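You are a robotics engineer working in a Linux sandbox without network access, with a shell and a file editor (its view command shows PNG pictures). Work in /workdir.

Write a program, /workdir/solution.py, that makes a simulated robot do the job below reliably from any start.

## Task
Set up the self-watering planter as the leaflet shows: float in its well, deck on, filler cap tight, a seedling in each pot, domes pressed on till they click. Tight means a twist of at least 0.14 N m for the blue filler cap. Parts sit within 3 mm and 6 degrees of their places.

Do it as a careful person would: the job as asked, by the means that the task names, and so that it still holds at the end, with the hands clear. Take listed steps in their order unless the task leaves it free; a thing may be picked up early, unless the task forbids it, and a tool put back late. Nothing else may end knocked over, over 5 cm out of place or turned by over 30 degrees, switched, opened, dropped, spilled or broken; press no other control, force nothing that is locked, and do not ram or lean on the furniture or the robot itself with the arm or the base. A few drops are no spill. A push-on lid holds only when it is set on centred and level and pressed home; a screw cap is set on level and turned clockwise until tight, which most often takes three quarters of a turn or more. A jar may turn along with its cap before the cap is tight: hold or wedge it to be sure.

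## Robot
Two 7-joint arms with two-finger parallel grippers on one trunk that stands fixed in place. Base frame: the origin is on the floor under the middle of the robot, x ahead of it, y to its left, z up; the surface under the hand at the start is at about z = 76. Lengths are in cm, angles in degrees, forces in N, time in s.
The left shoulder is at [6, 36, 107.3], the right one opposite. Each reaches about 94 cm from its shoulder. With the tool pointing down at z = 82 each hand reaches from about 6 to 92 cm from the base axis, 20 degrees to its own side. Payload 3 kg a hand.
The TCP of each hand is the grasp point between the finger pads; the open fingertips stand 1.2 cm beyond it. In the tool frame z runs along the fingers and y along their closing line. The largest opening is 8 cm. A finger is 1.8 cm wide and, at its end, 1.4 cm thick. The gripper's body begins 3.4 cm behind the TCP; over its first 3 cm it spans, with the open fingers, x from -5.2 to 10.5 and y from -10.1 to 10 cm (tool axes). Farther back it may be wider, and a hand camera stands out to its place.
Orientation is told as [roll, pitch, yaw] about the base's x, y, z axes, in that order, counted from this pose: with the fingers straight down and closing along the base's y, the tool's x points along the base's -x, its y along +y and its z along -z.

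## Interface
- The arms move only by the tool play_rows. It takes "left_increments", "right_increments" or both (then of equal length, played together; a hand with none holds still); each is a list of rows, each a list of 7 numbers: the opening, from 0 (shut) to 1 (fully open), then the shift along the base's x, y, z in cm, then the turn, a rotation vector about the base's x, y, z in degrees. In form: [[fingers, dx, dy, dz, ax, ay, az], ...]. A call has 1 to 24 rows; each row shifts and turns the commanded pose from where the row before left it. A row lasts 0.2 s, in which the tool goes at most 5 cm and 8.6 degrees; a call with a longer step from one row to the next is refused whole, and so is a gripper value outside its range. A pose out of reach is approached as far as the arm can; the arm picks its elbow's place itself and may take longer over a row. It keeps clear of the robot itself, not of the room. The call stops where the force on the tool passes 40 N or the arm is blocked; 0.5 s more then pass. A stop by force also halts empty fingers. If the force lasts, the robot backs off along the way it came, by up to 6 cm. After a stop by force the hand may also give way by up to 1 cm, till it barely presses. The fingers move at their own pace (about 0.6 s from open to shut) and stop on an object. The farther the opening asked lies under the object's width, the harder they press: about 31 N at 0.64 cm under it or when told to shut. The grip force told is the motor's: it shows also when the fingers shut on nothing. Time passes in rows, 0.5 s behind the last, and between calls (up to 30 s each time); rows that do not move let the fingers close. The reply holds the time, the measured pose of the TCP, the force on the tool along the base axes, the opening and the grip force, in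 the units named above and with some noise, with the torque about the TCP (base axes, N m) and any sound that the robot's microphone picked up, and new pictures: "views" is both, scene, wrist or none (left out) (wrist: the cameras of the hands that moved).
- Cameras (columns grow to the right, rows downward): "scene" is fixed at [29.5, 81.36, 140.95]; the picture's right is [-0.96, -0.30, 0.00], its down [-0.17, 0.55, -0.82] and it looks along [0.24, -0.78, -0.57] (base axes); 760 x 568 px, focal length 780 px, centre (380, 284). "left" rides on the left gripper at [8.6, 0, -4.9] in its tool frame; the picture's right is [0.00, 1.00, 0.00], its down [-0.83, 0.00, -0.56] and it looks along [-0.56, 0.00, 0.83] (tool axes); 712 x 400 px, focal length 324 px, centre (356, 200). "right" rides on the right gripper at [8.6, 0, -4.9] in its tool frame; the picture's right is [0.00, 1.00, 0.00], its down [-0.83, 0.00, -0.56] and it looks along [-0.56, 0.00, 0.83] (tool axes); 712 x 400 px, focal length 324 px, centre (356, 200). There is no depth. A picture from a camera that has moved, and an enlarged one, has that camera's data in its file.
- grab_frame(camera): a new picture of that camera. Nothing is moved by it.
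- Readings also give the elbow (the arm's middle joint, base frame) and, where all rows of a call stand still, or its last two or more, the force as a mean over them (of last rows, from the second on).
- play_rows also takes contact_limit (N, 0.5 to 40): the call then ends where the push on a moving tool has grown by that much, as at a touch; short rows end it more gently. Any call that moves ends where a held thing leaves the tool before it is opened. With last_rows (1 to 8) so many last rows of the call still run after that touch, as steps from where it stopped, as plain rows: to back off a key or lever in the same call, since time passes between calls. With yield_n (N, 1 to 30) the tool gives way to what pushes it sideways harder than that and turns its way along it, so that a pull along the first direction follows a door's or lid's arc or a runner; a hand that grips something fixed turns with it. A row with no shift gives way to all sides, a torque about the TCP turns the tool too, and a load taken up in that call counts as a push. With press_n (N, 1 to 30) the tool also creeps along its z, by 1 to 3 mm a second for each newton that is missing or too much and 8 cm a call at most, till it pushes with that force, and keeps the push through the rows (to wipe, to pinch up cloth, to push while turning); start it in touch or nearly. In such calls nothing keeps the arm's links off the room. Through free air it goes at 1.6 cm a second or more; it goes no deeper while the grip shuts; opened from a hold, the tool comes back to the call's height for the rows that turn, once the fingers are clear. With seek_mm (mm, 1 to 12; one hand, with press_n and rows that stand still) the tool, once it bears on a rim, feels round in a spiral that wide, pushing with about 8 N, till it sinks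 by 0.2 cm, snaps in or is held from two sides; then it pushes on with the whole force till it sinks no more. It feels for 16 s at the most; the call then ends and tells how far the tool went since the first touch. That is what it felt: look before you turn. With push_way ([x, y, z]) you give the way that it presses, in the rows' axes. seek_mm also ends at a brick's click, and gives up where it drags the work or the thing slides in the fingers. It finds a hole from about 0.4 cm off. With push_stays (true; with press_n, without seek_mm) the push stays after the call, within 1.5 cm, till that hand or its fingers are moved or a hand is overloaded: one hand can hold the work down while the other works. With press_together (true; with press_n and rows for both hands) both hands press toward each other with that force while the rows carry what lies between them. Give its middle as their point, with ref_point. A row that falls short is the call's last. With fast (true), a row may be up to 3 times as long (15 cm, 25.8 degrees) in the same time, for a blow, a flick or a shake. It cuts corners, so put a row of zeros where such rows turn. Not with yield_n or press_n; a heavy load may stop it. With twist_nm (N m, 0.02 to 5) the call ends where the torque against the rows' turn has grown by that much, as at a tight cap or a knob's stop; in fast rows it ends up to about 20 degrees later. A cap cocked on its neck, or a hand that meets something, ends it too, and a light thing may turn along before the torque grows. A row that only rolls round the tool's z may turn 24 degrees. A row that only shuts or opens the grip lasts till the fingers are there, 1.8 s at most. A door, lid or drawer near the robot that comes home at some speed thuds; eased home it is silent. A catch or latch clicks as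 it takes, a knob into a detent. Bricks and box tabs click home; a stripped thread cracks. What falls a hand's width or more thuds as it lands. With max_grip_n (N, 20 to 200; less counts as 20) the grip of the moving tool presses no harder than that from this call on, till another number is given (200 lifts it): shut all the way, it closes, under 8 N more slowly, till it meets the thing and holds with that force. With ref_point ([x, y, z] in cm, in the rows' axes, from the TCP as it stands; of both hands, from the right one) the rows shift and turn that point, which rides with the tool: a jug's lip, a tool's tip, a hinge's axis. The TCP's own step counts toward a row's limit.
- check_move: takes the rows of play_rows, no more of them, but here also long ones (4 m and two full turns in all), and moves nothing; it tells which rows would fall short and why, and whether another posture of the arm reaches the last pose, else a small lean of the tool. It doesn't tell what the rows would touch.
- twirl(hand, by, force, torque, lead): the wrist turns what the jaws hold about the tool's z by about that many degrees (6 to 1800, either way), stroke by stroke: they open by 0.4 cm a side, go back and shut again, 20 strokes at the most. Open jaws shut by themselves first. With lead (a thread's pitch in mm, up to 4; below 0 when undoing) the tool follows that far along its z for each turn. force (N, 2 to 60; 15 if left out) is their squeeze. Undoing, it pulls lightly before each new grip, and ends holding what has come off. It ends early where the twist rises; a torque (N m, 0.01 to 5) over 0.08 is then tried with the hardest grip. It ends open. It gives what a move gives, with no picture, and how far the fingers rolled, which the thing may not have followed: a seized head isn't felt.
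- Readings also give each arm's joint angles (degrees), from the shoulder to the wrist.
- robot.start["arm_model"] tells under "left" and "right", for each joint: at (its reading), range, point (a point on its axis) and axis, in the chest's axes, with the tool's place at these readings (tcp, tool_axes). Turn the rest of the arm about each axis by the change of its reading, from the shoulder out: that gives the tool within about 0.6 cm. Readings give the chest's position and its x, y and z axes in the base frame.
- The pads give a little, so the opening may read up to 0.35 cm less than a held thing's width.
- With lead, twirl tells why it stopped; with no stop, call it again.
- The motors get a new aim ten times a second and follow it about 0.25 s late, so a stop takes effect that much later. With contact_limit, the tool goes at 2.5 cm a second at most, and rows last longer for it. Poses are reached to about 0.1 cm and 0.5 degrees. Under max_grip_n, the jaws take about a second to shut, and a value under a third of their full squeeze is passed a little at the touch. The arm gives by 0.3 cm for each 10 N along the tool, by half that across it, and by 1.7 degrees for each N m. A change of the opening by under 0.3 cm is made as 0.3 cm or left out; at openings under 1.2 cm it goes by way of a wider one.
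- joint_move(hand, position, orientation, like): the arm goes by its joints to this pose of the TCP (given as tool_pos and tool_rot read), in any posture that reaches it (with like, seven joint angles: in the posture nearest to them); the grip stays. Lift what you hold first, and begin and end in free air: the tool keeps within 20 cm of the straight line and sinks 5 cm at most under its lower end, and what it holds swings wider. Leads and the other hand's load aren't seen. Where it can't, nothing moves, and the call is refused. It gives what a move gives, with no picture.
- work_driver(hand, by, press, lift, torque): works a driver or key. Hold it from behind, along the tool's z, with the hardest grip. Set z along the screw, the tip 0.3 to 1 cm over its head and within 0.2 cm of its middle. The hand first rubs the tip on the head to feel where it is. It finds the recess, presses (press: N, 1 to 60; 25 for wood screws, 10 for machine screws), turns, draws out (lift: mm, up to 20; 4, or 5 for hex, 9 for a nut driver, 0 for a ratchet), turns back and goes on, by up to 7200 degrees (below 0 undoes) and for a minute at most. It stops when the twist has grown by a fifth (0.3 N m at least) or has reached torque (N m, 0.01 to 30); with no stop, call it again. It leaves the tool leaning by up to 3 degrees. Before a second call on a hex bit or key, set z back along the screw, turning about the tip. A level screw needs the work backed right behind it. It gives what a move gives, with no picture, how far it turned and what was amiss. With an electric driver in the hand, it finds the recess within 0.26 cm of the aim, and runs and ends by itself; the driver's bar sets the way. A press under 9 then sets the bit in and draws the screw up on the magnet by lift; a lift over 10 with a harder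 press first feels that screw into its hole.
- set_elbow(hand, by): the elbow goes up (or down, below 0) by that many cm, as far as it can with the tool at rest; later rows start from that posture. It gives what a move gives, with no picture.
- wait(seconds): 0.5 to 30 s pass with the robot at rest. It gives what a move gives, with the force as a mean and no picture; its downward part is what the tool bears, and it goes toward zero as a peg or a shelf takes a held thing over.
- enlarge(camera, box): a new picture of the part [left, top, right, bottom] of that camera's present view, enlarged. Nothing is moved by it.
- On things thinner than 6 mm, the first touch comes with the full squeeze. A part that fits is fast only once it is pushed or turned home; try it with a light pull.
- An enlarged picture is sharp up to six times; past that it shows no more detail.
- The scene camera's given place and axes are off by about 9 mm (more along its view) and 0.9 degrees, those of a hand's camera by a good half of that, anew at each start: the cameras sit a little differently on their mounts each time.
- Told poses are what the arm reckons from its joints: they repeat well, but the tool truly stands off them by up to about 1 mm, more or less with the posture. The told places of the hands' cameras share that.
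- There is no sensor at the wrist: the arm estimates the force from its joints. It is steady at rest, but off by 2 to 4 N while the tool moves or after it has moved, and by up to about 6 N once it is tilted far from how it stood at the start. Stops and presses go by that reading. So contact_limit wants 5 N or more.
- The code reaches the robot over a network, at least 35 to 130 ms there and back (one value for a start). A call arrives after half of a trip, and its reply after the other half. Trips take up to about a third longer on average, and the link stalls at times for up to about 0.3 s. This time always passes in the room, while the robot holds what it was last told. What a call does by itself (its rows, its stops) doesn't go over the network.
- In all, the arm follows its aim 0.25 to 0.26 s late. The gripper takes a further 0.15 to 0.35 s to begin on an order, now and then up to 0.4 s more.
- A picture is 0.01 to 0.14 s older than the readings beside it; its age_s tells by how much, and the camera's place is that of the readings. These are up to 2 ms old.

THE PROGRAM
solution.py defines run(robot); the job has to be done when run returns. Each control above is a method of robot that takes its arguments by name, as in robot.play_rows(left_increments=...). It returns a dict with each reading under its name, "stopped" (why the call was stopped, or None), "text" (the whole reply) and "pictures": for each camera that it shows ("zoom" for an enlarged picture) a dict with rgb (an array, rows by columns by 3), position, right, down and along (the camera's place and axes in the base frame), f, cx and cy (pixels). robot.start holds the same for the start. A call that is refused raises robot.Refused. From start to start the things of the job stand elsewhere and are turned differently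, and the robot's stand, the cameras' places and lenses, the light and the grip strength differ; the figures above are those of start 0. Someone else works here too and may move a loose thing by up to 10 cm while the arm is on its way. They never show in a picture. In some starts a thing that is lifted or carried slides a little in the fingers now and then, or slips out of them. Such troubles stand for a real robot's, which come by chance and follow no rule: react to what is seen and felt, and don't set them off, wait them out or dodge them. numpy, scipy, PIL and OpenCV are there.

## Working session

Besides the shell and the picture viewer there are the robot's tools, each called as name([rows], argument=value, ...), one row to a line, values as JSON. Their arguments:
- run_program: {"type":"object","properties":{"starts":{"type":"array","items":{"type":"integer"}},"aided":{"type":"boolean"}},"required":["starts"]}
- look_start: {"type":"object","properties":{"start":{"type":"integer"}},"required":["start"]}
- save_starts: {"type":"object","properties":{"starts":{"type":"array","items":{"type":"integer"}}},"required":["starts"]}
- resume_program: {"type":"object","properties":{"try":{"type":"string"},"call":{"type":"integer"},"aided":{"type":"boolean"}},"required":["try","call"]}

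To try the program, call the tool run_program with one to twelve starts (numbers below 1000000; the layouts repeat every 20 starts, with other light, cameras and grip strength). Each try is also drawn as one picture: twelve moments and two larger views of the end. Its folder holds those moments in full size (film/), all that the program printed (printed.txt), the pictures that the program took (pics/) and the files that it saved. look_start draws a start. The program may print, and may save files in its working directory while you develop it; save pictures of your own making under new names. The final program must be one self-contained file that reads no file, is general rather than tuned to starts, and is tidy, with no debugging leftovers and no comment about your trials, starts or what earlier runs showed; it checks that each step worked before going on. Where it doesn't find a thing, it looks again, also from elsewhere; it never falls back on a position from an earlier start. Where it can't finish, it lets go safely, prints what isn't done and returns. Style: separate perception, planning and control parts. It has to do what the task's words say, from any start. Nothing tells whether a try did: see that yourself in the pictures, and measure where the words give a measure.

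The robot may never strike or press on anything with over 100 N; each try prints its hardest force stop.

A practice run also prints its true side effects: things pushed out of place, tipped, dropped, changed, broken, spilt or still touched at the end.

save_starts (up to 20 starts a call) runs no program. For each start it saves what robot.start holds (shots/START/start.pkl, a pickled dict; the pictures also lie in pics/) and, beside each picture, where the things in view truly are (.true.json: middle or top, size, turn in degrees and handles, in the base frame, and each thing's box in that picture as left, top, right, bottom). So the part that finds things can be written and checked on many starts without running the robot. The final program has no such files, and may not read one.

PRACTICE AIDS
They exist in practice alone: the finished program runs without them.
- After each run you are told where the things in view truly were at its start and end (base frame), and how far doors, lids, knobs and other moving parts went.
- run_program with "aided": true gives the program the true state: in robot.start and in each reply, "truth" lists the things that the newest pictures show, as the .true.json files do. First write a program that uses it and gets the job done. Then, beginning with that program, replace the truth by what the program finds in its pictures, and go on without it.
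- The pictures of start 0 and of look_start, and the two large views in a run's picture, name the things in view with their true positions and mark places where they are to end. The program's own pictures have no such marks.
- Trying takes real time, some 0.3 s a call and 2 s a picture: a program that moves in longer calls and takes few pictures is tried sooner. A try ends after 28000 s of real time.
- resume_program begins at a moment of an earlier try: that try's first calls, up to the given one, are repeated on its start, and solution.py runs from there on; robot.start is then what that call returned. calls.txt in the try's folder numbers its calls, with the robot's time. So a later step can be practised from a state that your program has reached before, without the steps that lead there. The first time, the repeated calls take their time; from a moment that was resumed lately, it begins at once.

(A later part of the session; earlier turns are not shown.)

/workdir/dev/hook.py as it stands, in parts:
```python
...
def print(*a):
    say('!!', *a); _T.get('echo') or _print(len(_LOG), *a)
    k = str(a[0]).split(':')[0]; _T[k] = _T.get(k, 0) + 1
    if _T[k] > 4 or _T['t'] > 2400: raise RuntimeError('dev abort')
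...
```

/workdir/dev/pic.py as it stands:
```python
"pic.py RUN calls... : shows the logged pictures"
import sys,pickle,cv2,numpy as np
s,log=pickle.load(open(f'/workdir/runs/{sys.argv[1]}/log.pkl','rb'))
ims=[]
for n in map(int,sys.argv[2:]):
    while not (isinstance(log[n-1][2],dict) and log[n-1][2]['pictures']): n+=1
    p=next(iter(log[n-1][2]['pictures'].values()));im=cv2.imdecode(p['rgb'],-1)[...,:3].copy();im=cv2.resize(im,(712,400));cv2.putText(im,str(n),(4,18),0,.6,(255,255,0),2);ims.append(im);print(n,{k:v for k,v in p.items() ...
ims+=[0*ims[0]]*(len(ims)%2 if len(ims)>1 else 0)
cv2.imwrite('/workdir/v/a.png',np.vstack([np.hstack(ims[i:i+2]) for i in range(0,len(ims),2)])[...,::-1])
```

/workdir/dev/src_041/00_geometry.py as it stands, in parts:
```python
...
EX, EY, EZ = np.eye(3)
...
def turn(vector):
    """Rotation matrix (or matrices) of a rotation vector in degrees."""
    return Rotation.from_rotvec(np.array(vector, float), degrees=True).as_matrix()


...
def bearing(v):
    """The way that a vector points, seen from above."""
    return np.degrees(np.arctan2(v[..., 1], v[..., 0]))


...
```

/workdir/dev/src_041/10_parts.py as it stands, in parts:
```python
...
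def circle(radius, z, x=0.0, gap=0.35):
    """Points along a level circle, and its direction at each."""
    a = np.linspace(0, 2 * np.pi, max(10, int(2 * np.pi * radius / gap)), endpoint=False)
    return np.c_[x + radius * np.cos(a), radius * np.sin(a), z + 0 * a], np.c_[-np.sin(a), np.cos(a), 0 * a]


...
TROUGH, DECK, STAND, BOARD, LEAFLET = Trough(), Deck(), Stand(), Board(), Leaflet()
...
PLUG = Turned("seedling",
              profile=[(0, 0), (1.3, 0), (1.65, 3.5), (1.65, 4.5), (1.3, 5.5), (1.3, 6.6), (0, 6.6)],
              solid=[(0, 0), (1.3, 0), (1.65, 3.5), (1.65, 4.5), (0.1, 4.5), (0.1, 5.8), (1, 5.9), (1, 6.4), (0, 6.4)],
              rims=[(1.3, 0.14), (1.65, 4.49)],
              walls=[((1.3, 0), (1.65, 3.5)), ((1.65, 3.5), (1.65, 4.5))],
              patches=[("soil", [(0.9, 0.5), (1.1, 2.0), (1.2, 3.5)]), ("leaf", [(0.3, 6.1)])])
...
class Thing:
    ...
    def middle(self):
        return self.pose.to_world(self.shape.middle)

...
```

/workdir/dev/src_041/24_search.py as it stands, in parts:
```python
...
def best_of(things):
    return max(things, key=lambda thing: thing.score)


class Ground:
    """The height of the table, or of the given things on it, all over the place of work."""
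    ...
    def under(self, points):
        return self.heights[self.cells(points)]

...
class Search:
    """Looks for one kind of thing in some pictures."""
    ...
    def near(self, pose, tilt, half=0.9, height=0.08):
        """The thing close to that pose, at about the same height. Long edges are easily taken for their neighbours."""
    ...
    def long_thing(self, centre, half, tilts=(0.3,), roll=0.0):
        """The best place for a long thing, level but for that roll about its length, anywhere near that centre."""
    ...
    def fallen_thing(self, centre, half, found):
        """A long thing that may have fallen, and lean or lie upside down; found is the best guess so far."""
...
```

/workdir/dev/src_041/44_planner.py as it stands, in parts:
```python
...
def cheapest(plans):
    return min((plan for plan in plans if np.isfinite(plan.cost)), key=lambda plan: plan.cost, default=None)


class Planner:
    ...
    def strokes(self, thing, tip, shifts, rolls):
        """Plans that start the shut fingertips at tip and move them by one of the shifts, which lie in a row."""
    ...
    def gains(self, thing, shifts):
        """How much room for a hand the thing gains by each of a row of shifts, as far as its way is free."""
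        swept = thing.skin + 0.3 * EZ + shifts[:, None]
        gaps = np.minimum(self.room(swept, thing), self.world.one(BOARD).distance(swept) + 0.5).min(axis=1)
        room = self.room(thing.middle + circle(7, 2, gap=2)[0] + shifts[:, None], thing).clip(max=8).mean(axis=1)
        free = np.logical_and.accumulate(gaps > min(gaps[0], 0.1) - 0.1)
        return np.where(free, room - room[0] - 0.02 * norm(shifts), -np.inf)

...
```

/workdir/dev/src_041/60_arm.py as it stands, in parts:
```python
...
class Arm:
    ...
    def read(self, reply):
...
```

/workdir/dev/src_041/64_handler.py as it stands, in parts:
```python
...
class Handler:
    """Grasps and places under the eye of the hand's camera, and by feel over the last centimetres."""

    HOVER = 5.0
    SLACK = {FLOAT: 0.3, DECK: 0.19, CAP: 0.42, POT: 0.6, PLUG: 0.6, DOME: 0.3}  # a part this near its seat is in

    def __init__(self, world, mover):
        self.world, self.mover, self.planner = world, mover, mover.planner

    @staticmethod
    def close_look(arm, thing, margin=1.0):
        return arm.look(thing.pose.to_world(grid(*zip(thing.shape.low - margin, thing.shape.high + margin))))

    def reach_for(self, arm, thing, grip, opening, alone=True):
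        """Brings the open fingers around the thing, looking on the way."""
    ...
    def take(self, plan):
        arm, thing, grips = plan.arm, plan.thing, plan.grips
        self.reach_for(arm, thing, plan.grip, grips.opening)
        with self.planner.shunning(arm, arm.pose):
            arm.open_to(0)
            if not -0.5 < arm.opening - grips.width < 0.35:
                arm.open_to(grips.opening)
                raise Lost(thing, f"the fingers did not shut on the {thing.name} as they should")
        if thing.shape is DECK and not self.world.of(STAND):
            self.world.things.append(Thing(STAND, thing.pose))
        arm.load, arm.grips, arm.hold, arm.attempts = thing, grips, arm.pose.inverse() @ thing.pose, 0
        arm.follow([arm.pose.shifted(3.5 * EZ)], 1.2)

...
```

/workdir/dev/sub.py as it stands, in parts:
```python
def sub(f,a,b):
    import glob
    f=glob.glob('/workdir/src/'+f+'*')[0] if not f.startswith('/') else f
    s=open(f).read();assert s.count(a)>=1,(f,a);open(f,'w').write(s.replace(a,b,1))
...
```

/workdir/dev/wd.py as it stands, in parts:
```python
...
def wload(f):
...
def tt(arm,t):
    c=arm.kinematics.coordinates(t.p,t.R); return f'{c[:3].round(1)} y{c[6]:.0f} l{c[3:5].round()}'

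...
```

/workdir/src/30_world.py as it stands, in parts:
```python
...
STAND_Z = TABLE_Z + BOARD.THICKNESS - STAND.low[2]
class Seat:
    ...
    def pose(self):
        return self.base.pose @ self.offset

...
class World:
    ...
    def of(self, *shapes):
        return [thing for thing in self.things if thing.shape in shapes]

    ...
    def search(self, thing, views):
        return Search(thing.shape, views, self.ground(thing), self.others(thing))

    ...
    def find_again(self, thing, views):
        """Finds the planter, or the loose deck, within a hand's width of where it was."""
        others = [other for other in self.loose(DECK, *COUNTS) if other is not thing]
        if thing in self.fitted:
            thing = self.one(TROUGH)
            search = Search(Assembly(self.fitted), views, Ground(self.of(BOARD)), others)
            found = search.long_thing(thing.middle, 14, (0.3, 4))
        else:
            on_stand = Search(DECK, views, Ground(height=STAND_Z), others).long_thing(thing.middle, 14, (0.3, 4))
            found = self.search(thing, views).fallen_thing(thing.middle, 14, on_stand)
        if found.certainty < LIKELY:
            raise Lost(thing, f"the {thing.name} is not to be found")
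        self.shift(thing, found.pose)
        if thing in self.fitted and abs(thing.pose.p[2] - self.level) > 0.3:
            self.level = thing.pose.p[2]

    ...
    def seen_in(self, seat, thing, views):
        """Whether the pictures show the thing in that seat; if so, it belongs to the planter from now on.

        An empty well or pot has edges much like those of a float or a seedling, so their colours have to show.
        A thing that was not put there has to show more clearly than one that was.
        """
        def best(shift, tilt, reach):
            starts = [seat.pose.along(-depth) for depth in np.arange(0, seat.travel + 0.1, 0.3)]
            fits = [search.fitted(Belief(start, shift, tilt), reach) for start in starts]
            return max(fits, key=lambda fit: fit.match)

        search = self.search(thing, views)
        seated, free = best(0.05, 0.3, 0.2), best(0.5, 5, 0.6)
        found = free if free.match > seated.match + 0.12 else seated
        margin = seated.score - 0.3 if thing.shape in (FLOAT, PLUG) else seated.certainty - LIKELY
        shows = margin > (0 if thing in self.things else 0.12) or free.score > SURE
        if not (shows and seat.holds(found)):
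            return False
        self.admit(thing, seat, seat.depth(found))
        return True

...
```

View /workdir/runs/043_start6/film.png

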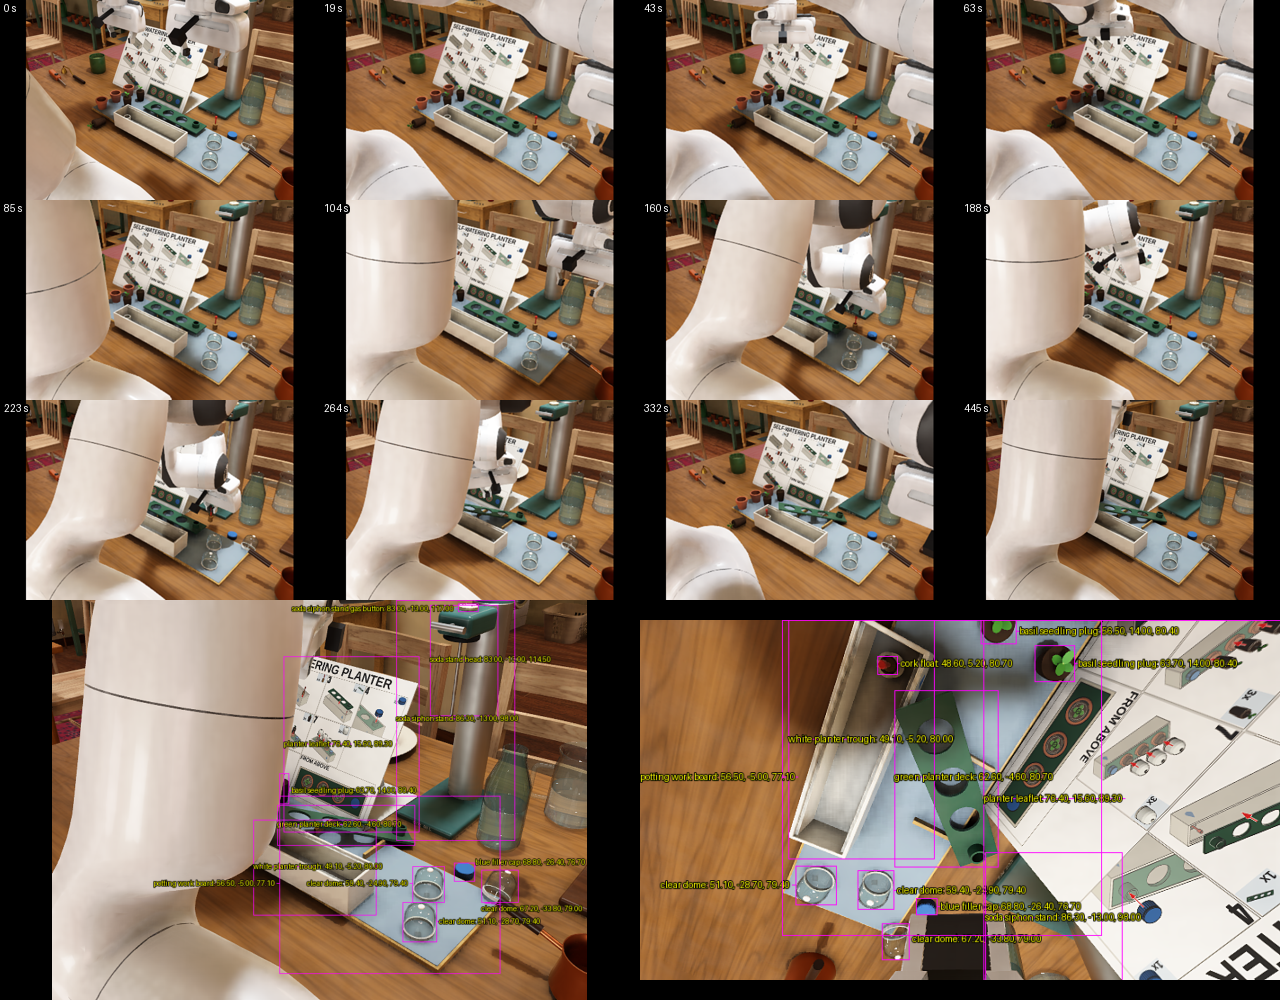

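```bash
cd /workdir && cat dev/t46.py; cat dev/wd.py; cat dev/sub.py; for r in runs/03[5-9]_* runs/04[0-3]_*; do [ -f $r/trace.txt ] && awk -v r=$r '/take .* deck/{t=$0; f=1} f&&/lowered/{match($0,/op [0-9.]+/); print r, substr(t,index(t,"take"),200), substr($0,RSTART,RLENGTH); f=0}' $r/trace.txt; done | sed -e 's/\[[^]]*\] y/y/' -e 's/-> \[[^]]*\]//' | awk '{print $1,$(NF-5),$(NF-4),$(NF-2),$NF}' | sort -k5 -n | tail -12
```

```text
"dump the world at a call: t46.py RUN call"
import sys
RUN0,N=sys.argv[1],int(sys.argv[2])
src=open('/workdir/dev/replay.py').read()
a,b=src.split("_T['echo']=True")
sys.argv=['x',RUN0,'quiet',str(N)]+sys.argv[3:]
exec(a);_p=print
exec("_T['echo']=True"+b)
j=STATE['job'];w=j.world;names={id(v):k for k,v in globals().items() if k.isupper()}
pickle.dump(dict(things=[(names[id(t.shape)],t.pose.p,t.pose.R,t in w.fitted) for t in w.things],level=w.level,seen=w.clutter.seen,bare=w.clutter.bare,explained=w.clutter.explained,
  start=pickle.load(open(RUN+'/log.pkl','rb'))[0],arms=[(a.pose.p,a.pose.R,a.opening) for a in j.mover.arms]),open(f'/workdir/dev/wd_{RUN0}_{N}.pkl','wb'))
print(len(_LOG),[(t.name,t.middle.round(1)) for t in w.things])
import sys,glob,os,pickle,time
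os.environ['OMP_NUM_THREADS']='1';os.environ['OPENBLAS_NUM_THREADS']='1'
for _f in sorted(glob.glob('/workdir/src/[0-9]*.py')): exec(compile(open(_f).read(),_f,'exec'))
_s=open('/workdir/dev/lib.py').read();exec(_s[_s.index('def draw'):])
np.set_printoptions(precision=2,suppress=True,linewidth=200)
def wload(f):
    d=pickle.load(open(f,'rb'));w=World();w.level=d['level']
    for n,p,R,fit in d['things']:
        t=Thing(globals()[n],Pose(p,R));w.things.append(t)
        if fit: w.fitted.append(t)
    w.fitted.sort(key=lambda t:t.shape is not TROUGH)
    c=w.clutter;c.seen,c.bare,c.explained=d['seen'],d['bare'],d['explained'];c.conclude([])
    class R: start=d['start']
    arms=[Arm(R,h) for h in HANDS]
    for a,(p,Rm,o) in zip(arms,d['arms']): a.pose=Pose(p,Rm);a.opening=a.order=o
    return w,Planner(w,arms),arms
def tt(arm,t):
    c=arm.kinematics.coordinates(t.p,t.R); return f'{c[:3].round(1)} y{c[6]:.0f} l{c[3:5].round()}'

def _routes(P,arm,goal,op):
    arm.order=arm.opening=op; return [r.way for r in Router(P,arm,goal).routes()]
Planner.routes=_routes
def sub(f,a,b):
    import glob
    f=glob.glob('/workdir/src/'+f+'*')[0] if not f.startswith('/') else f
    s=open(f).read();assert s.count(a)>=1,(f,a);open(f,'w').write(s.replace(a,b,1))
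def between(f,a,b,new):
    import glob
    f=glob.glob('/workdir/src/'+f+'*')[0] if not f.startswith('/') else f
    s=open(f).read();i=s.index(a);j=s.index(b,i) if b else len(s);open(f,'w').write(s[:i]+new+s[j:])
runs/042_start9 l[-0. -0.] 0>0 2.11
runs/043_start15 l[-0. -0.] 0>0 2.11
runs/043_start9 l[-0. -0.] 0>0 2.11
runs/037_start0 1. -10.] 0>0 2.14
runs/038_start0 1. -10.] 0>0 2.14
runs/039_start0 1. -10.] 0>0 2.14
runs/035_start84 l[14. 5.] 19>0 2.24
runs/037_start7 l[-0. 2.] 18>0 2.24
runs/037_start2 l[-0. 4.] 16>0 2.26
runs/043_start12 l[2. 7.] 13>0 2.27
runs/043_start18 l[-0. 3.] 17>0 2.29
runs/037_start11 l[0. 4.] 16>0 2.31
```

```bash
cd /workdir && cat dev/replay.py; cat dev/t61.py; cat dev/caselib.py
```

```text
"replay.py RUN [own] [calls...] : runs the program against a logged try; draws the last fit made after each given call"
import sys,glob,os,pickle
os.environ['OMP_NUM_THREADS']='1';os.environ['OPENBLAS_NUM_THREADS']='1'
RUN=sorted(glob.glob(f'/workdir/runs/{sys.argv[1]}*'))[0];ARG=sys.argv[2:]
if 'own' in ARG: ARG.remove('own');exec(compile(open(RUN+'/solution.py').read(),'sol','exec'))
else:
    for _f in sorted(glob.glob('/workdir/src/[0-9]*.py'))+['/workdir/dev/hook.py']+['/workdir/dev/fault.py']*('fault' in ARG): exec(compile(open(_f).read(),_f,'exec'))
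_s=open('/workdir/dev/lib.py').read();exec(_s[_s.index('def draw'):])
WANT=[int(a) for a in ARG if a.isdigit()];FITS={};STATE={}
class End(BaseException): pass
class Replay:
    class Refused(Exception): pass
    def __init__(s): s.start,s.log=pickle.load(open(RUN+'/log.pkl','rb'));s.i=0
    def __getattr__(s,name):
        def call(**k):
            if s.i>=len(s.log) or (WANT and s.i>=max(WANT)): raise End
            while s.log[s.i][0]!=name or (name=='play_rows' and set(k)!=set(s.log[s.i][1])):
                if name=='check_move': return dict(text='every row is in reach')
                if name=='play_rows' and s.log[s.i][0]!='check_move' and not (s.log[s.i][0]=='play_rows' and len(s.log[s.i][1])==1): _LOG.append(None) if 0 else 0;return s.last
                s.i+=1;_LOG.append(('skip',))
                if s.i>=len(s.log): raise End
            r=s.log[s.i][2];s.i+=1
            if isinstance(r,str): raise s.Refused(r)
            if 'left_tool_pos' in r: s.last=r
            return {**r,'pictures':{c:{**p,'rgb':cv2.imdecode(p['rgb'],-1)} for c,p in r['pictures'].items()}}
        return call
def keep(r,s,*b):
    if len(_LOG) in WANT: FITS.setdefault((len(_LOG),s.shape.name,id(s.views[-1]),len(s.views)),[]).append((r,s.views,[Thing(o.shape,o.pose) for o in s.others]))
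after(Search,'fitted',keep)
after(Job,'__init__',lambda r,s,*a:STATE.update(job=s))
_T['echo']=True
if 'quiet' in ARG: _print=lambda *a:None
try: _run(Spy(Replay()))
except (End,RuntimeError): pass
import builtins;print=builtins.print
def overlays():
    ims=[]
    for k,c in FITS.items():
        t,vs,oth=max(c,key=lambda c:c[0].score)
        if len(vs)==1 or 'all' in ARG:
            for v in vs[-2:]:
                im=draw(v,[t],oth);cv2.putText(im,f'{k[0]} {k[1]} s{t.score:.2f} m{t.match:.2f} t{t.pose.tilt:.0f}',(4,16),0,.55,(255,255,0),2);ims.append(im)
    return ims
if WANT and sys.argv[0].endswith('replay.py'): save(overlays(),2,1 if len(FITS)<7 else .8)
"t61.py RUN own quiet : dumps every find_parts / refit situation of a run (views, world) for offline work"
import sys,copy
src=open('/workdir/dev/replay.py').read()
a,b=src.split("_T['echo']=True")
exec(a)
CASES=[]
def slim(v):
    v=copy.copy(v);v.maps={};return v
def truth(shape): return [(q['centre'],q['tilt']) for q in _T['truth'] if _NAMES.get(q['name']) is shape]
def snap(w): return [(t.shape.name,t.pose.p,t.pose.R,t in w.fitted) for t in w.things]
def vdump(vs): return [(dict(position=v.told.p,right=v.told.R[:,0],down=v.told.R[:,1],along=v.told.R[:,2],f=v.f,cx=v.centre[0]+.5,cy=v.centre[1]+.5,rgb=cv2.imencode('.png',v.rgb)[1]),v.tool.p,v.tool.R,2*norm(v.fingers[0].pose.p-v.tool.p),v.camera.mount.p,v.camera.mount.R,v.camera.cast) for v in vs]
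before(World,'find_parts',lambda w,sh,v,c,h,*a:(sh is CAP or len(v)<9) and CASES.append(('find',len(_LOG),sh.name,snap(w),vdump(v),c,h,truth(sh))))
before(World,'refit',lambda w,t,v:t.shape is CAP and t not in w.fitted and CASES.append(('refit',len(_LOG),t.shape.name,snap(w),vdump(v),w.things.index(t),0,truth(CAP))))
exec("_T['echo']=True"+b)
pickle.dump(CASES,open(f'/workdir/dev/case_{sys.argv[1]}.pkl','wb'));print(sys.argv[1],[c[:3] for c in CASES if c[0]=='find'])
import sys,glob,os,pickle
os.environ['OMP_NUM_THREADS']='1';os.environ['OPENBLAS_NUM_THREADS']='1'
for _f in sorted(glob.glob('/workdir/src/[0-9]*.py')): exec(compile(open(_f).read(),_f,'exec'))
_s=open('/workdir/dev/lib.py').read();exec(_s[_s.index('def draw'):])
np.set_printoptions(precision=2,suppress=True,linewidth=200)
SH={s.name:s for s in (TROUGH,DECK,STAND,BOARD,LEAFLET,*COUNTS)}
def cases(run):
    for kind,n,name,things,vs,c,h,truth in pickle.load(open(f'/workdir/dev/case_{run}.pkl','rb')):
        w=World()
        for nm,p,R,fit in things:
            w.things.append(Thing(SH[nm],Pose(p,R)));w.fitted+=w.things[-1:]*fit
        w.fitted.sort(key=lambda t:t.shape is not TROUGH);w.level=w.fitted[0].pose.p[2]
        views=[]
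        for pic,p,R,op,mp,mR,cast in vs:
            cam=Camera();cam.mount,cam.cast=Pose(mp,mR),cast
            views.append(View(cam,{**pic,'rgb':cv2.imdecode(pic['rgb'],-1)},Pose(p,R),op))
        yield kind,n,SH[name],w,views,c,h,truth
```

```bash
cd /workdir && cp -r src dev/src_043 && python - <<'E'
exec(open('/workdir/dev/sub.py').read())
sub('30',"""            on_stand = Search(DECK, views, Ground(height=STAND_Z), others).long_thing(thing.middle, 14, (0.3, 4))
            found = self.search(thing, views).fallen_thing(thing.middle, 14, on_stand)
""","""            search = self.search(thing, views)
            on_stand = Search(DECK, views, Ground(height=STAND_Z), others).long_thing(thing.middle, 14, (0.3, 4))
            found = search.fallen_thing(thing.middle, 14, best_of([on_stand, search.near(thing.pose, 5, height=0.5)]))
""")
sub('64',"""            if not -0.5 < arm.opening - grips.width < 0.35:""","""            if not -0.5 < arm.opening - grips.width < self.OVERSIZE.get(thing.shape, 0.35):""")
sub('64',"""DOME: 0.3}  # a part this near its seat is in
""","""DOME: 0.3}  # a part this near its seat is in
    OVERSIZE = {DECK: 0.8}  # flat fingers don't reach the waist of a web between round holes
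""")
E
cat dev/fault.py | head -5; time python dev/replay.py 043_start6 fault 235 2>&1 | tail -8 | cut -c1-200
```

```text
_FT={(54.06, 13.96, 110.84): ['drop/pot/1/0.02/0', 'drop/seedling/0/0.1/0', 'drop/dome/0/0.1/0', 'drop/cap/0/0.2/0'], (54.24, 11.7, 107.3): ['drop/pot/0/0.1/0', 'drop/seedling/1/0.02/0', 'drop/dome/1/0.2/0', 'drop/float/0/0.02/0'], (44.75, 30.51, 108.22): ['drop/pot/2/0.02/0', 'drop/seedling/2/0.02/0', 'drop/dome/2/0.02/0', 'drop/cap/0/0.02/0'], (56.71, 27.87, 107.39): ['drop/pot/1/0.2/0', 'drop/seedling/0/0.2/0', 'drop/dome/0/0.5/0', 'drop/float/0/0.2/0'], (53.03, 28.43, 112.12): ['drop/pot/0/0.02/0', 'drop/seedling/1/0.35/0', 'drop/dome/1/0.02/0', 'drop/deck/0/0.02/0'], (65.91, 17.15, 110.21): ['drop/pot/2/0.1/0', 'drop/seedling/0/0.02/0', 'drop/dome/2/0.2/0', 'drop/cap/0/0.5/0'], (55.15, 20.89, 113.3): ['drop/pot/0/0.35/0', 'drop/seedling/2/0.1/0', 'drop/dome/0/0.02/0', 'drop/float/0/0.1/0'], (53.41, 27.2, 105.9): ['drop/pot/1/0.1/0', 'drop/seedling/1/0.2/0', 'drop/dome/1/0.1/0', 'drop/deck/0/0.1/0']}
_FAULTS=[]
def _init(r, job, robot):
    _FAULTS[:] = next((f for p, f in _FT.items() if norm(np.array(p) - robot.start['left_tool_pos']) < .3), []); say('faults', _FAULTS)
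  321 221 !! To put the deck on: the left arm did not get where it should: it fell short.
  321 223 !! To put the deck on: the left arm did not get where it should: it fell short.
Traceback (most recent call last):
  File "/workdir/dev/replay.py", line 44, in <module>
    if WANT and sys.argv[0].endswith('replay.py'): save(overlays(),2,1 if len(FITS)<7 else .8)
                                                   ~~~~^^^^^^^^^^^^^^^^^^^^^^^^^^^^^^^^^^^^^^^
  File "<string>", line 10, in save
IndexError: list index out of range
real	1m9.372s
user	1m8.352s
sys	0m1.182s
```

```bash
cd /workdir && sed -i 's/OVERSIZE = {DECK: 0.8}/OVERSIZE = {DECK: 0.3}/' src/64* && time python dev/replay.py 043_start6 fault 235 2>&1 | grep -E 'found again|!!|take' | tail -5 | cut -c1-200; sed -i 's/OVERSIZE = {DECK: 0.3}/OVERSIZE = {DECK: 0.8}/' src/64*; cat dev/live.sh dev/live2.sh; cat dev/stop_at.py
```

```text
  283 199   found again deck s0.79 m0.75 n41 [62.58 -4.57 80.55] -45  err[-0.02  0.03 -0.15] tilt 16.2/17 yaw-0.5
  283 199 take left deck w2.2 cost 10.5 [62.9 -5.2 79.9] y-137 l[25. -6.] -> [49.1 -5.2 82.4] tilt 16>0
  322 217 !! To put the deck on: the fingers did not shut on the deck as they should.
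  350 234   found again deck s0.85 m0.83 n31 [62.57 -4.6  80.69] -45  err[-0.03  0.   -0.01] tilt 16.8/17 yaw0.4
  350 234 take left deck w2.2 cost 12.4 [58.5 -0.8 81.6] y-136 l[18.  2.] -> [49.1 -5.2 82.4] tilt 17>0
#!/bin/bash
# live.sh RUN CALL [extra files] : builds a solution.py for resume_program that has the whole state of the logged try
cd /workdir && sed -e "s/RUN/$1/; s/CALL/$2/" dev/live.tpl > dev/live.py && sed 's/_T\[k\] > 4/_T[k] > 9/' dev/hook.py > dev/hook9.py && shift 2 && ./build.sh dev/hook9.py dev/live.py "$@"
#!/bin/bash
# live2.sh RUN CALL [files] : the try's own program, with those files laid over it, for resume_program
cd /workdir && sed -e "s/RUN/$1/; s/CALL/$2/" dev/live.tpl > dev/live.py && R=$1 && shift 2 && (sed 's/_T\[k\] > 4/_T[k] > 7/' runs/$R/solution.py; cat "$@" dev/live.py) > solution.py

def _stop(job, name, *a, **k):
    if name == 'press dome 1 on': raise RuntimeError('dev abort: far enough')
before(Job, 'attempt', _stop)
real	1m13.065s
user	1m12.174s
sys	0m1.091s
```

```bash
cd /workdir && cat dev/live.tpl; sed -i "s/press dome 1 on/screw the filler cap tight/" dev/stop_at.py && dev/live.sh 043_start6 199 dev/fault.py dev/stop_at.py; tail -30 solution.py | cut -c1-150; sed -n 195,203p runs/043_start6/calls.txt | cut -c1-120
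```

```text
class Relive:
    "feeds a logged try up to a call, then goes on with the real robot"
    def __init__(s, robot, run, n):
        s.robot, s.Refused, s.i = robot, robot.Refused, 0
        s.start, s.log = pickle.load(open(f'/workdir/runs/{run}/log.pkl', 'rb')); s.log = s.log[:n]
    def __getattr__(s, name):
        def call(**k):
            while s.i < len(s.log) and (s.log[s.i][0] != name or (name == 'play_rows' and set(k) != set(s.log[s.i][1]))):
                if name == 'check_move': return dict(text='every row is in reach')
                if name == 'play_rows' and s.log[s.i][0] != 'check_move' and not (s.log[s.i][0] == 'play_rows' and len(s.log[s.i][1]) == 1): return s.last
                s.i += 1
            if s.i >= len(s.log):
                if s.i == len(s.log): s.robot.wait(seconds=0.5); s.i += 1; say('LIVE')
                return getattr(s.robot, name)(**k)
            r = s.log[s.i][2]; s.i += 1
            if isinstance(r, str): raise s.Refused(r)
            if 'left_tool_pos' in r: s.last = r
            return {**r, 'pictures': {c: {**p, 'rgb': cv2.imdecode(p['rgb'], -1)} for c, p in r['pictures'].items()}}
        return call
_run2 = run
def run(robot): _run2(Relive(robot, 'RUN', CALL))
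    if name == 'screw the filler cap tight' and _fault('cap'): _moved(w, w.one(CAP), (-7, -2))
    if name == 'put pot 3 in' and _fault('pot'): _moved(w, w.loose(POT)[0], (-6, 6))
    if name == 'put seedling 2 in' and _fault('trough2'): _moved(w, w.one(TROUGH), (-1, 6.4), 3)
    if name == 'put seedling 3 in' and _fault('plug'): _moved(w, w.loose(PLUG)[0], (-2, 2))
    if name == 'press dome 2 on' and _fault('trough3'): _moved(w, w.one(TROUGH), (2.5, 1), 0)
    if name == 'press dome 3 on' and _fault('dome'): _moved(w, w.loose(DOME)[0], (-8, -4))
before(Job, 'attempt', _step)
_follow = Arm.follow
def follow(s, way, step=4.8):
    "drop/NAME/number/share/lean"
    if s.load and step == 4.8 and norm((way[-1].p - s.pose.p)[:2]) > 5:
        for f in _FAULTS:
            k = f.split('/')
            if k[0] == 'drop' and k[1] in s.load.name and sum(t.shape is s.load.shape for t in _T['job'].world.fitted) == int(k[2]):
                _fault(f); poses = s.path(way, step, 8.3, eased=True)
                far = np.array([norm((p.p - s.pose.p)[:2]) for p in poses]); n = max(1, int(np.argmax(far >= float(k[3]) * far[-1])))
                if float(k[4]):
                    s.play(poses[:n + 1]); p = s.pose.shifted(4 * EZ); _follow(s, [p @ Pose(R=turn(float(k[4]) * EY))])
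                    load, s.load = s.load, None; s.open_to(8)
                else:
                    s.play(poses[:n + 1]); load, s.load = s.load, None; s.order = min(s.opening + 2.2, 8) if load.shape is not DECK else 4.4; s.play([
                s.call('wait', seconds=1.5); s.look(); say('dropped', load.middle, terr(load))
                raise Lost(load, f'the {load.name} was dropped on purpose')
    return _follow(s, way, step)
Arm.follow = follow
after(Job, '__init__', lambda r, j, robot: _T.update(job=j))

def _stop(job, name, *a, **k):
    if name == 'screw the filler cap tight': raise RuntimeError('dev abort: far enough')
before(Job, 'attempt', _stop)
195 276.2 s grab_frame
196 276.4 s check_move
197 281.8 s play_rows
198 283.4 s play_rows
199 283.5 s grab_frame
200 291.7 s check_move
201 297.2 s play_rows
202 299.7 s play_rows
203 300.2 s check_move
```

resume_program(try="043_start6", call=199, aided=true)

```text
start 6: the program ran to its end; ended at 368 s after 32 calls; force stops 0; side effects: none; picture: runs/044_start6/film.png
truly, at the start (base frame, cm): white planter trough middle [49.1, -5.2, 80.0], turned 93.0 degrees; cork float middle [68.9, -19.3, 78.8], turned 64.0 degrees; green planter deck middle [62.3, -5.0, 79.3], turned -90.0 degrees; small clay pot middle [49.3, 21.2, 79.1], turned -90.0 degrees; basil seedling plug middle [41.0, 13.5, 77.6], turned -91.0 degrees; small clay pot middle [56.5, 21.2, 79.1], turned -90.0 degrees; basil seedling plug middle [56.5, 14.0, 80.4], turned -90.0 degrees; small clay pot middle [63.7, 21.2, 79.1], turned -90.0 degrees; basil seedling plug middle [63.7, 14.0, 80.4], turned -90.0 degrees; clear dome middle [51.1, -28.7, 79.4], turned 20.0 degrees; clear dome middle [59.4, -24.9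, 79.4], turned 92.0 degrees; clear dome middle [67.2, -33.8, 79.0], turned -176.0 degrees; blue filler cap middle [68.8, -26.4, 76.7], turned 106.0 degrees; planter leaflet middle [76.4, 15.6, 89.3], turned -90.0 degrees; potting work board middle [56.5, -5.0, 77.1], turned -90.0 degrees; soda stand head middle [83.0, -13.0, 114.5], slid to 0.0 (shut 0.0, open 15.0)
truly, at the end (base frame, cm): white planter trough middle [49.1, -5.2, 80.0], turned 93.0 degrees; cork float middle [48.6, 5.2, 80.7], turned 128.0 degrees; green planter deck middle [49.1, -5.2, 83.4], turned 93.0 degrees; small clay pot middle [49.3, 21.2, 79.1], turned -90.0 degrees; basil seedling plug middle [41.0, 13.5, 77.6], turned -91.0 degrees; small clay pot middle [56.5, 21.2, 79.1], turned -90.0 degrees; basil seedling plug middle [56.5, 14.0, 80.4], turned -90.0 degrees; small clay pot middle [63.7, 21.2, 79.1], turned -90.0 degrees; basil seedling plug middle [63.7, 14.0, 80.4], turned -90.0 degrees; clear dome middle [51.1, -28.7, 79.4], turned 20.0 degrees; clear dome middle [59.4, -24.9, 79.4], turned 92.0 degrees; clear dome middle [67.2, -33.8, 79.0], turned -176.0 degrees; blue filler cap middle [68.8, -26.4, 76.7], turned 106.0 degrees; potting work board middle [56.5, -5.0, 77.1], turned -90.0 degrees; planter leaflet middle [76.4, 15.6, 89.3], turned -90.0 degrees; coffee pot middle [57.0, -46.3, 80.5], turned 90.0 degrees
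truly, parts that move: soda stand head slides from 0 (shut) to 150 (open) mm: 0 at the start, 0 to 0 on the way, 0 at the end; lighter trigger slides from 0 (shut) to 3 (open) mm: -0 at the start, -0 to -0 on the way, -0 at the end; coffee mill crank turns from 0 (shut) to 360 (open) degrees: 0 at the start, 0 to 0 on the way, 0 at the end
121 To put the float in its well: the float was dropped on purpose.
184 To put the deck on: the deck slipped out of the fingers.
dev abort: far enough
calls 230 pictures 66 sim 368 real 125 cpu 66
```

```bash
cd /workdir && (time python dev/t46.py 043_start18 507 fault) 2>&1 | tail -5 | cut -c1-900; cat dev/t81.py; python dev/pic.py 043_start18 520 523 526 529 >/dev/null
```

```text
507 [('work board', array([71.7, -0. , 76.5])), ('deck', array([66.2, -0. , 83.5])), ('trough', array([66.2, -0. , 80. ])), ('leaflet', array([91.3, 20.6, 89.5])), ('pot', array([66.3,  8.8, 81.9])), ('pot', array([66.2,  2.4, 81.9])), ('seedling', array([66.3,  8.8, 83.6])), ('seedling', array([66.2,  2.4, 83.6])), ('filler cap', array([ 66.1, -10.4,  84.1])), ('float', array([ 66.1, -10.4,  80.7])), ('dome', array([ 65.1, -20.9,  79.4])), ('dome', array([ 74. , -19.6,  79.4])), ('dome', array([ 83.3, -23.9,  78.9])), ("deck's stand", array([77.2,  0.1, 77.7])), ('pot', array([66.2, -4. , 81.9]))]

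real	1m39.791s
user	1m38.984s
sys	0m1.043s
exec(open('/workdir/dev/wd.py').read())
w,P,arms=wload('dev/wd_040_start146_162.pkl')
cap=w.one(CAP);seat=w.seats(CAP)[0]
for arm in arms:
  for z in (1.08,1.42):
    print(arm.hand,z)
    yaws=range(-180,180,15);print('     ',*[f'{y:5d}' for y in yaws])
    for lean in range(-40,41,10):
        tools=[Pose(cap.pose.p+z*EZ,tool_rotation(y,lean)).along(-PAD) for y in yaws]
        c=(P.stances(arm,tools,4.9)+P.approaches(arm,tools,4.9))*.6
        print(f'{lean:5d}',*[f'{x:5.0f}' for x in c])
d=P.best_transfer([cap],lambda t:[seat.pose]);print(d.cost,d.arm.hand,tt(d.arm,cap.pose@d.grip))
for p in P.ways_out([cap]):
    if p: print(type(p).__name__,p.thing.name,round(p.cost,1),p.arm.hand,tt(p.arm,p.thing.pose@p.grip if isinstance(p,Transfer) else p.tool))
    else: print(None)
p=P.detour([cap],d);print('detour',p.thing.name,p.cost,p.grips.width,p.grips.opening,p.goal.p,p.goal.tilt)
```

View /workdir/v/a.png

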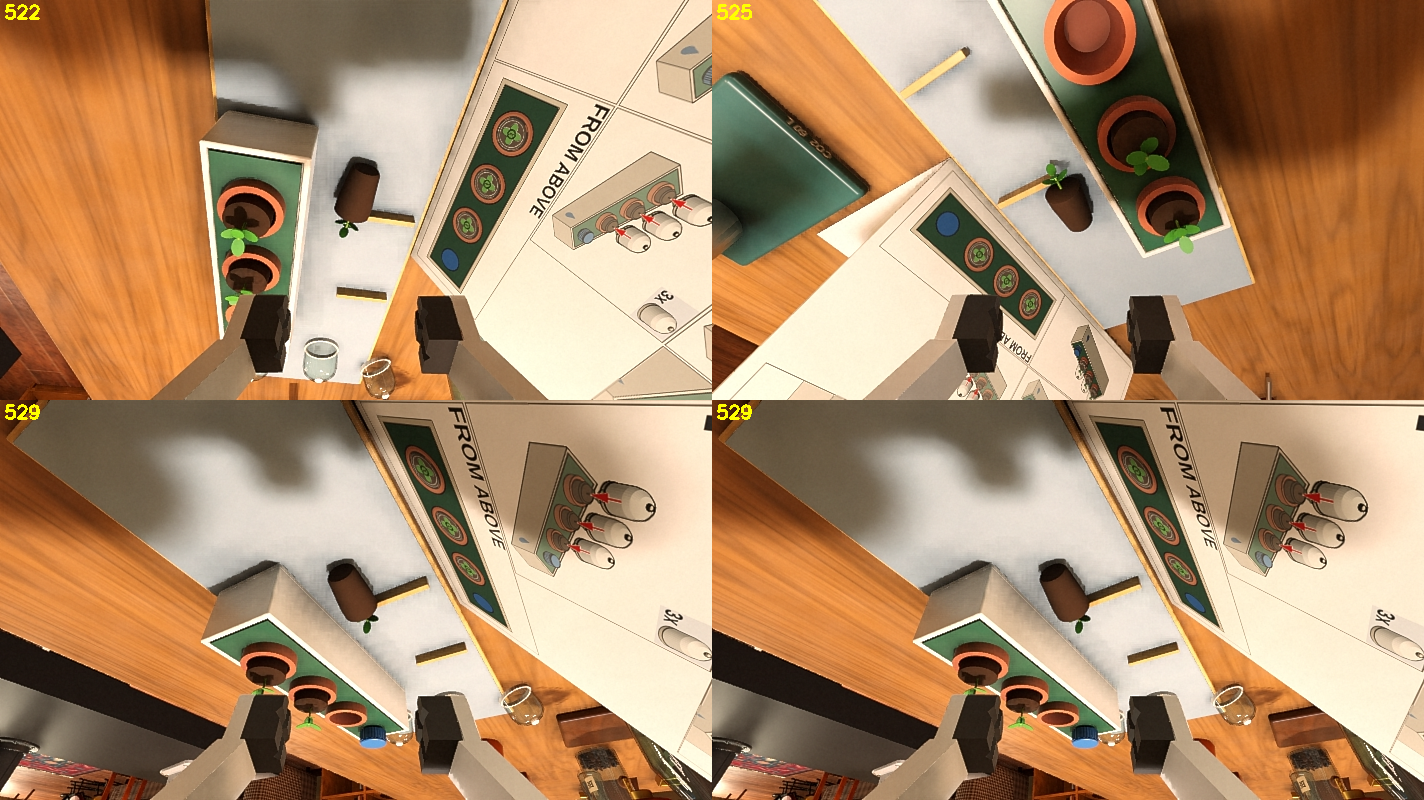

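```bash
cd /workdir && (python dev/t46.py 043_start18 506 fault) 2>&1 | tail -1 | cut -c1-100; cat > dev/t84.py <<'E'
exec(open('/workdir/dev/wd.py').read())
w,P,arms=wload('dev/wd_043_start18_506.pkl')
print([(t.name,t.middle.round(1),t in w.fitted) for t in w.of(PLUG)])
t=max(w.of(PLUG),key=lambda t:t.middle[0]);print(t.middle,t.pose.axis)
ground=w.ground(t)
for way in range(0,360,15):
    ahead = turn((bearing(t.pose.axis) + way) * EZ)[:, 0]
    behind = t.middle + (((t.skin - t.middle) @ ahead).min() - 2.2) * ahead
    behind[2] = max(ground.under(behind + circle(1.2, 0)[0]).max() + 0.3, t.middle[2] - 0.7)
    sh=np.outer((0, *range(3, 13)), ahead)
    p=cheapest(P.strokes(t,behind,sh,False))
    print(way,ahead,behind,P.gains(t,sh),p and (p.cost,tt(p.arm,p.tool),p.shift))
E
python dev/t84.py
```

```text
506 [('work board', array([71.7, -0. , 76.5])), ('deck', array([66.2, -0.1, 83.5])), ('trough', arra
[('seedling', array([66.3,  8.7, 83.6]), True), ('seedling', array([66.1,  2.3, 83.6]), False), ('seedling', array([74.1,  7.5, 78.7]), False)]
[74.13  7.47 78.69] [-0.15 -0.97  0.17]
0 [-0.15 -0.99  0.  ] [74.98 13.07 77.99] [ 0.   -0.3  -0.58 -0.64 -0.86 -0.97 -1.   -0.96 -0.84 -0.69 -0.53] None
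15 [ 0.11 -0.99  0.  ] [73.49 13.17 77.99] [ 0.   -0.2  -0.48 -0.72 -0.81 -0.91 -0.9  -0.81 -0.69 -0.47  -inf] None
30 [ 0.37 -0.93  0.  ] [72.05 12.76 77.99] [ 0.   -0.18 -0.5   -inf  -inf  -inf  -inf  -inf  -inf  -inf  -inf] None
45 [ 0.59 -0.8   0.  ] [70.91 11.84 83.24] [ 0.   -0.27 -0.48 -0.65 -0.75 -0.78 -0.77 -0.72 -0.56 -0.41 -0.23] None
60 [ 0.78 -0.62  0.  ] [70.26 10.56 83.24] [  0. -inf -inf -inf -inf -inf -inf -inf -inf -inf -inf] None
75 [ 0.92 -0.4   0.  ] [70.2   9.18 83.24] [ 0.   -0.18 -0.22 -0.33 -0.6  -1.    -inf  -inf  -inf  -inf  -inf] None
90 [ 0.99 -0.15  0.  ] [70.37  8.04 83.24] [  0. -inf -inf -inf -inf -inf -inf -inf -inf -inf -inf] None
105 [0.99 0.11 0.  ] [69.88  6.99 83.24] [ 0.   -0.18 -0.26 -0.51 -0.84 -1.31  -inf  -inf  -inf  -inf  -inf] None
120 [0.93 0.37 0.  ] [69.55  5.67 83.25] [ 0.   -0.28 -0.35 -0.59 -0.84 -1.18  -inf  -inf  -inf  -inf  -inf] None
135 [0.8  0.59 0.  ] [69.79  4.26 83.25] [ 0.   -0.38 -0.45 -0.54 -0.66 -0.83 -1.05  -inf  -inf  -inf  -inf] None
150 [0.62 0.78 0.  ] [70.59  3.02 83.25] [ 0.   -0.34 -0.4  -0.34 -0.36 -0.38 -0.45 -0.51 -0.57 -0.7   -inf] None
165 [0.4  0.92 0.  ] [71.84  2.21 77.99] [ 0.   -0.16 -0.12 -0.09  0.01  0.09  0.22  0.36  0.45  0.52  0.52] None
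180 [0.15 0.99 0.  ] [73.29  1.86 77.99] [ 0.   -0.03  0.12  0.33  0.48  0.66  0.92  1.14  1.37  1.55  1.7 ] None
195 [-0.11  0.99  0.  ] [74.78  1.77 77.99] [0.   0.03 0.24 0.51 0.81 1.14 1.47 1.74 1.99 2.2  2.4 ] None
210 [-0.37  0.93  0.  ] [76.22  2.18 77.99] [0.   0.   0.27 0.54 0.93 1.26 -inf -inf -inf -inf -inf] None
225 [-0.59  0.8   0.  ] [77.34  3.12 77.99] [ 0.   -0.01  0.24  -inf  -inf  -inf  -inf  -inf  -inf  -inf  -inf] None
240 [-0.78  0.62  0.  ] [77.99  4.4  78.61] [ 0.   -0.14  -inf  -inf  -inf  -inf  -inf  -inf  -inf  -inf  -inf] None
255 [-0.92  0.4   0.  ] [78.05  5.76 78.62] [  0. -inf -inf -inf -inf -inf -inf -inf -inf -inf -inf] None
270 [-0.99  0.15  0.  ] [77.9   6.9  78.62] [  0. -inf -inf -inf -inf -inf -inf -inf -inf -inf -inf] None
285 [-0.99 -0.11  0.  ] [78.4   7.95 77.99] [  0. -inf -inf -inf -inf -inf -inf -inf -inf -inf -inf] None
300 [-0.93 -0.37  0.  ] [78.75  9.28 77.99] [  0. -inf -inf -inf -inf -inf -inf -inf -inf -inf -inf] None
315 [-0.8  -0.59  0.  ] [78.5  10.7  77.99] [ 0.   -0.52  -inf  -inf  -inf  -inf  -inf  -inf  -inf  -inf  -inf] None
330 [-0.62 -0.78  0.  ] [77.68 11.92 77.99] [ 0.   -0.49 -0.63  -inf  -inf  -inf  -inf  -inf  -inf  -inf  -inf] None
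345 [-0.4  -0.92  0.  ] [76.42 12.73 77.99] [ 0.   -0.42 -0.61 -0.74 -0.87 -0.97  -inf  -inf  -inf  -inf  -inf] None
```

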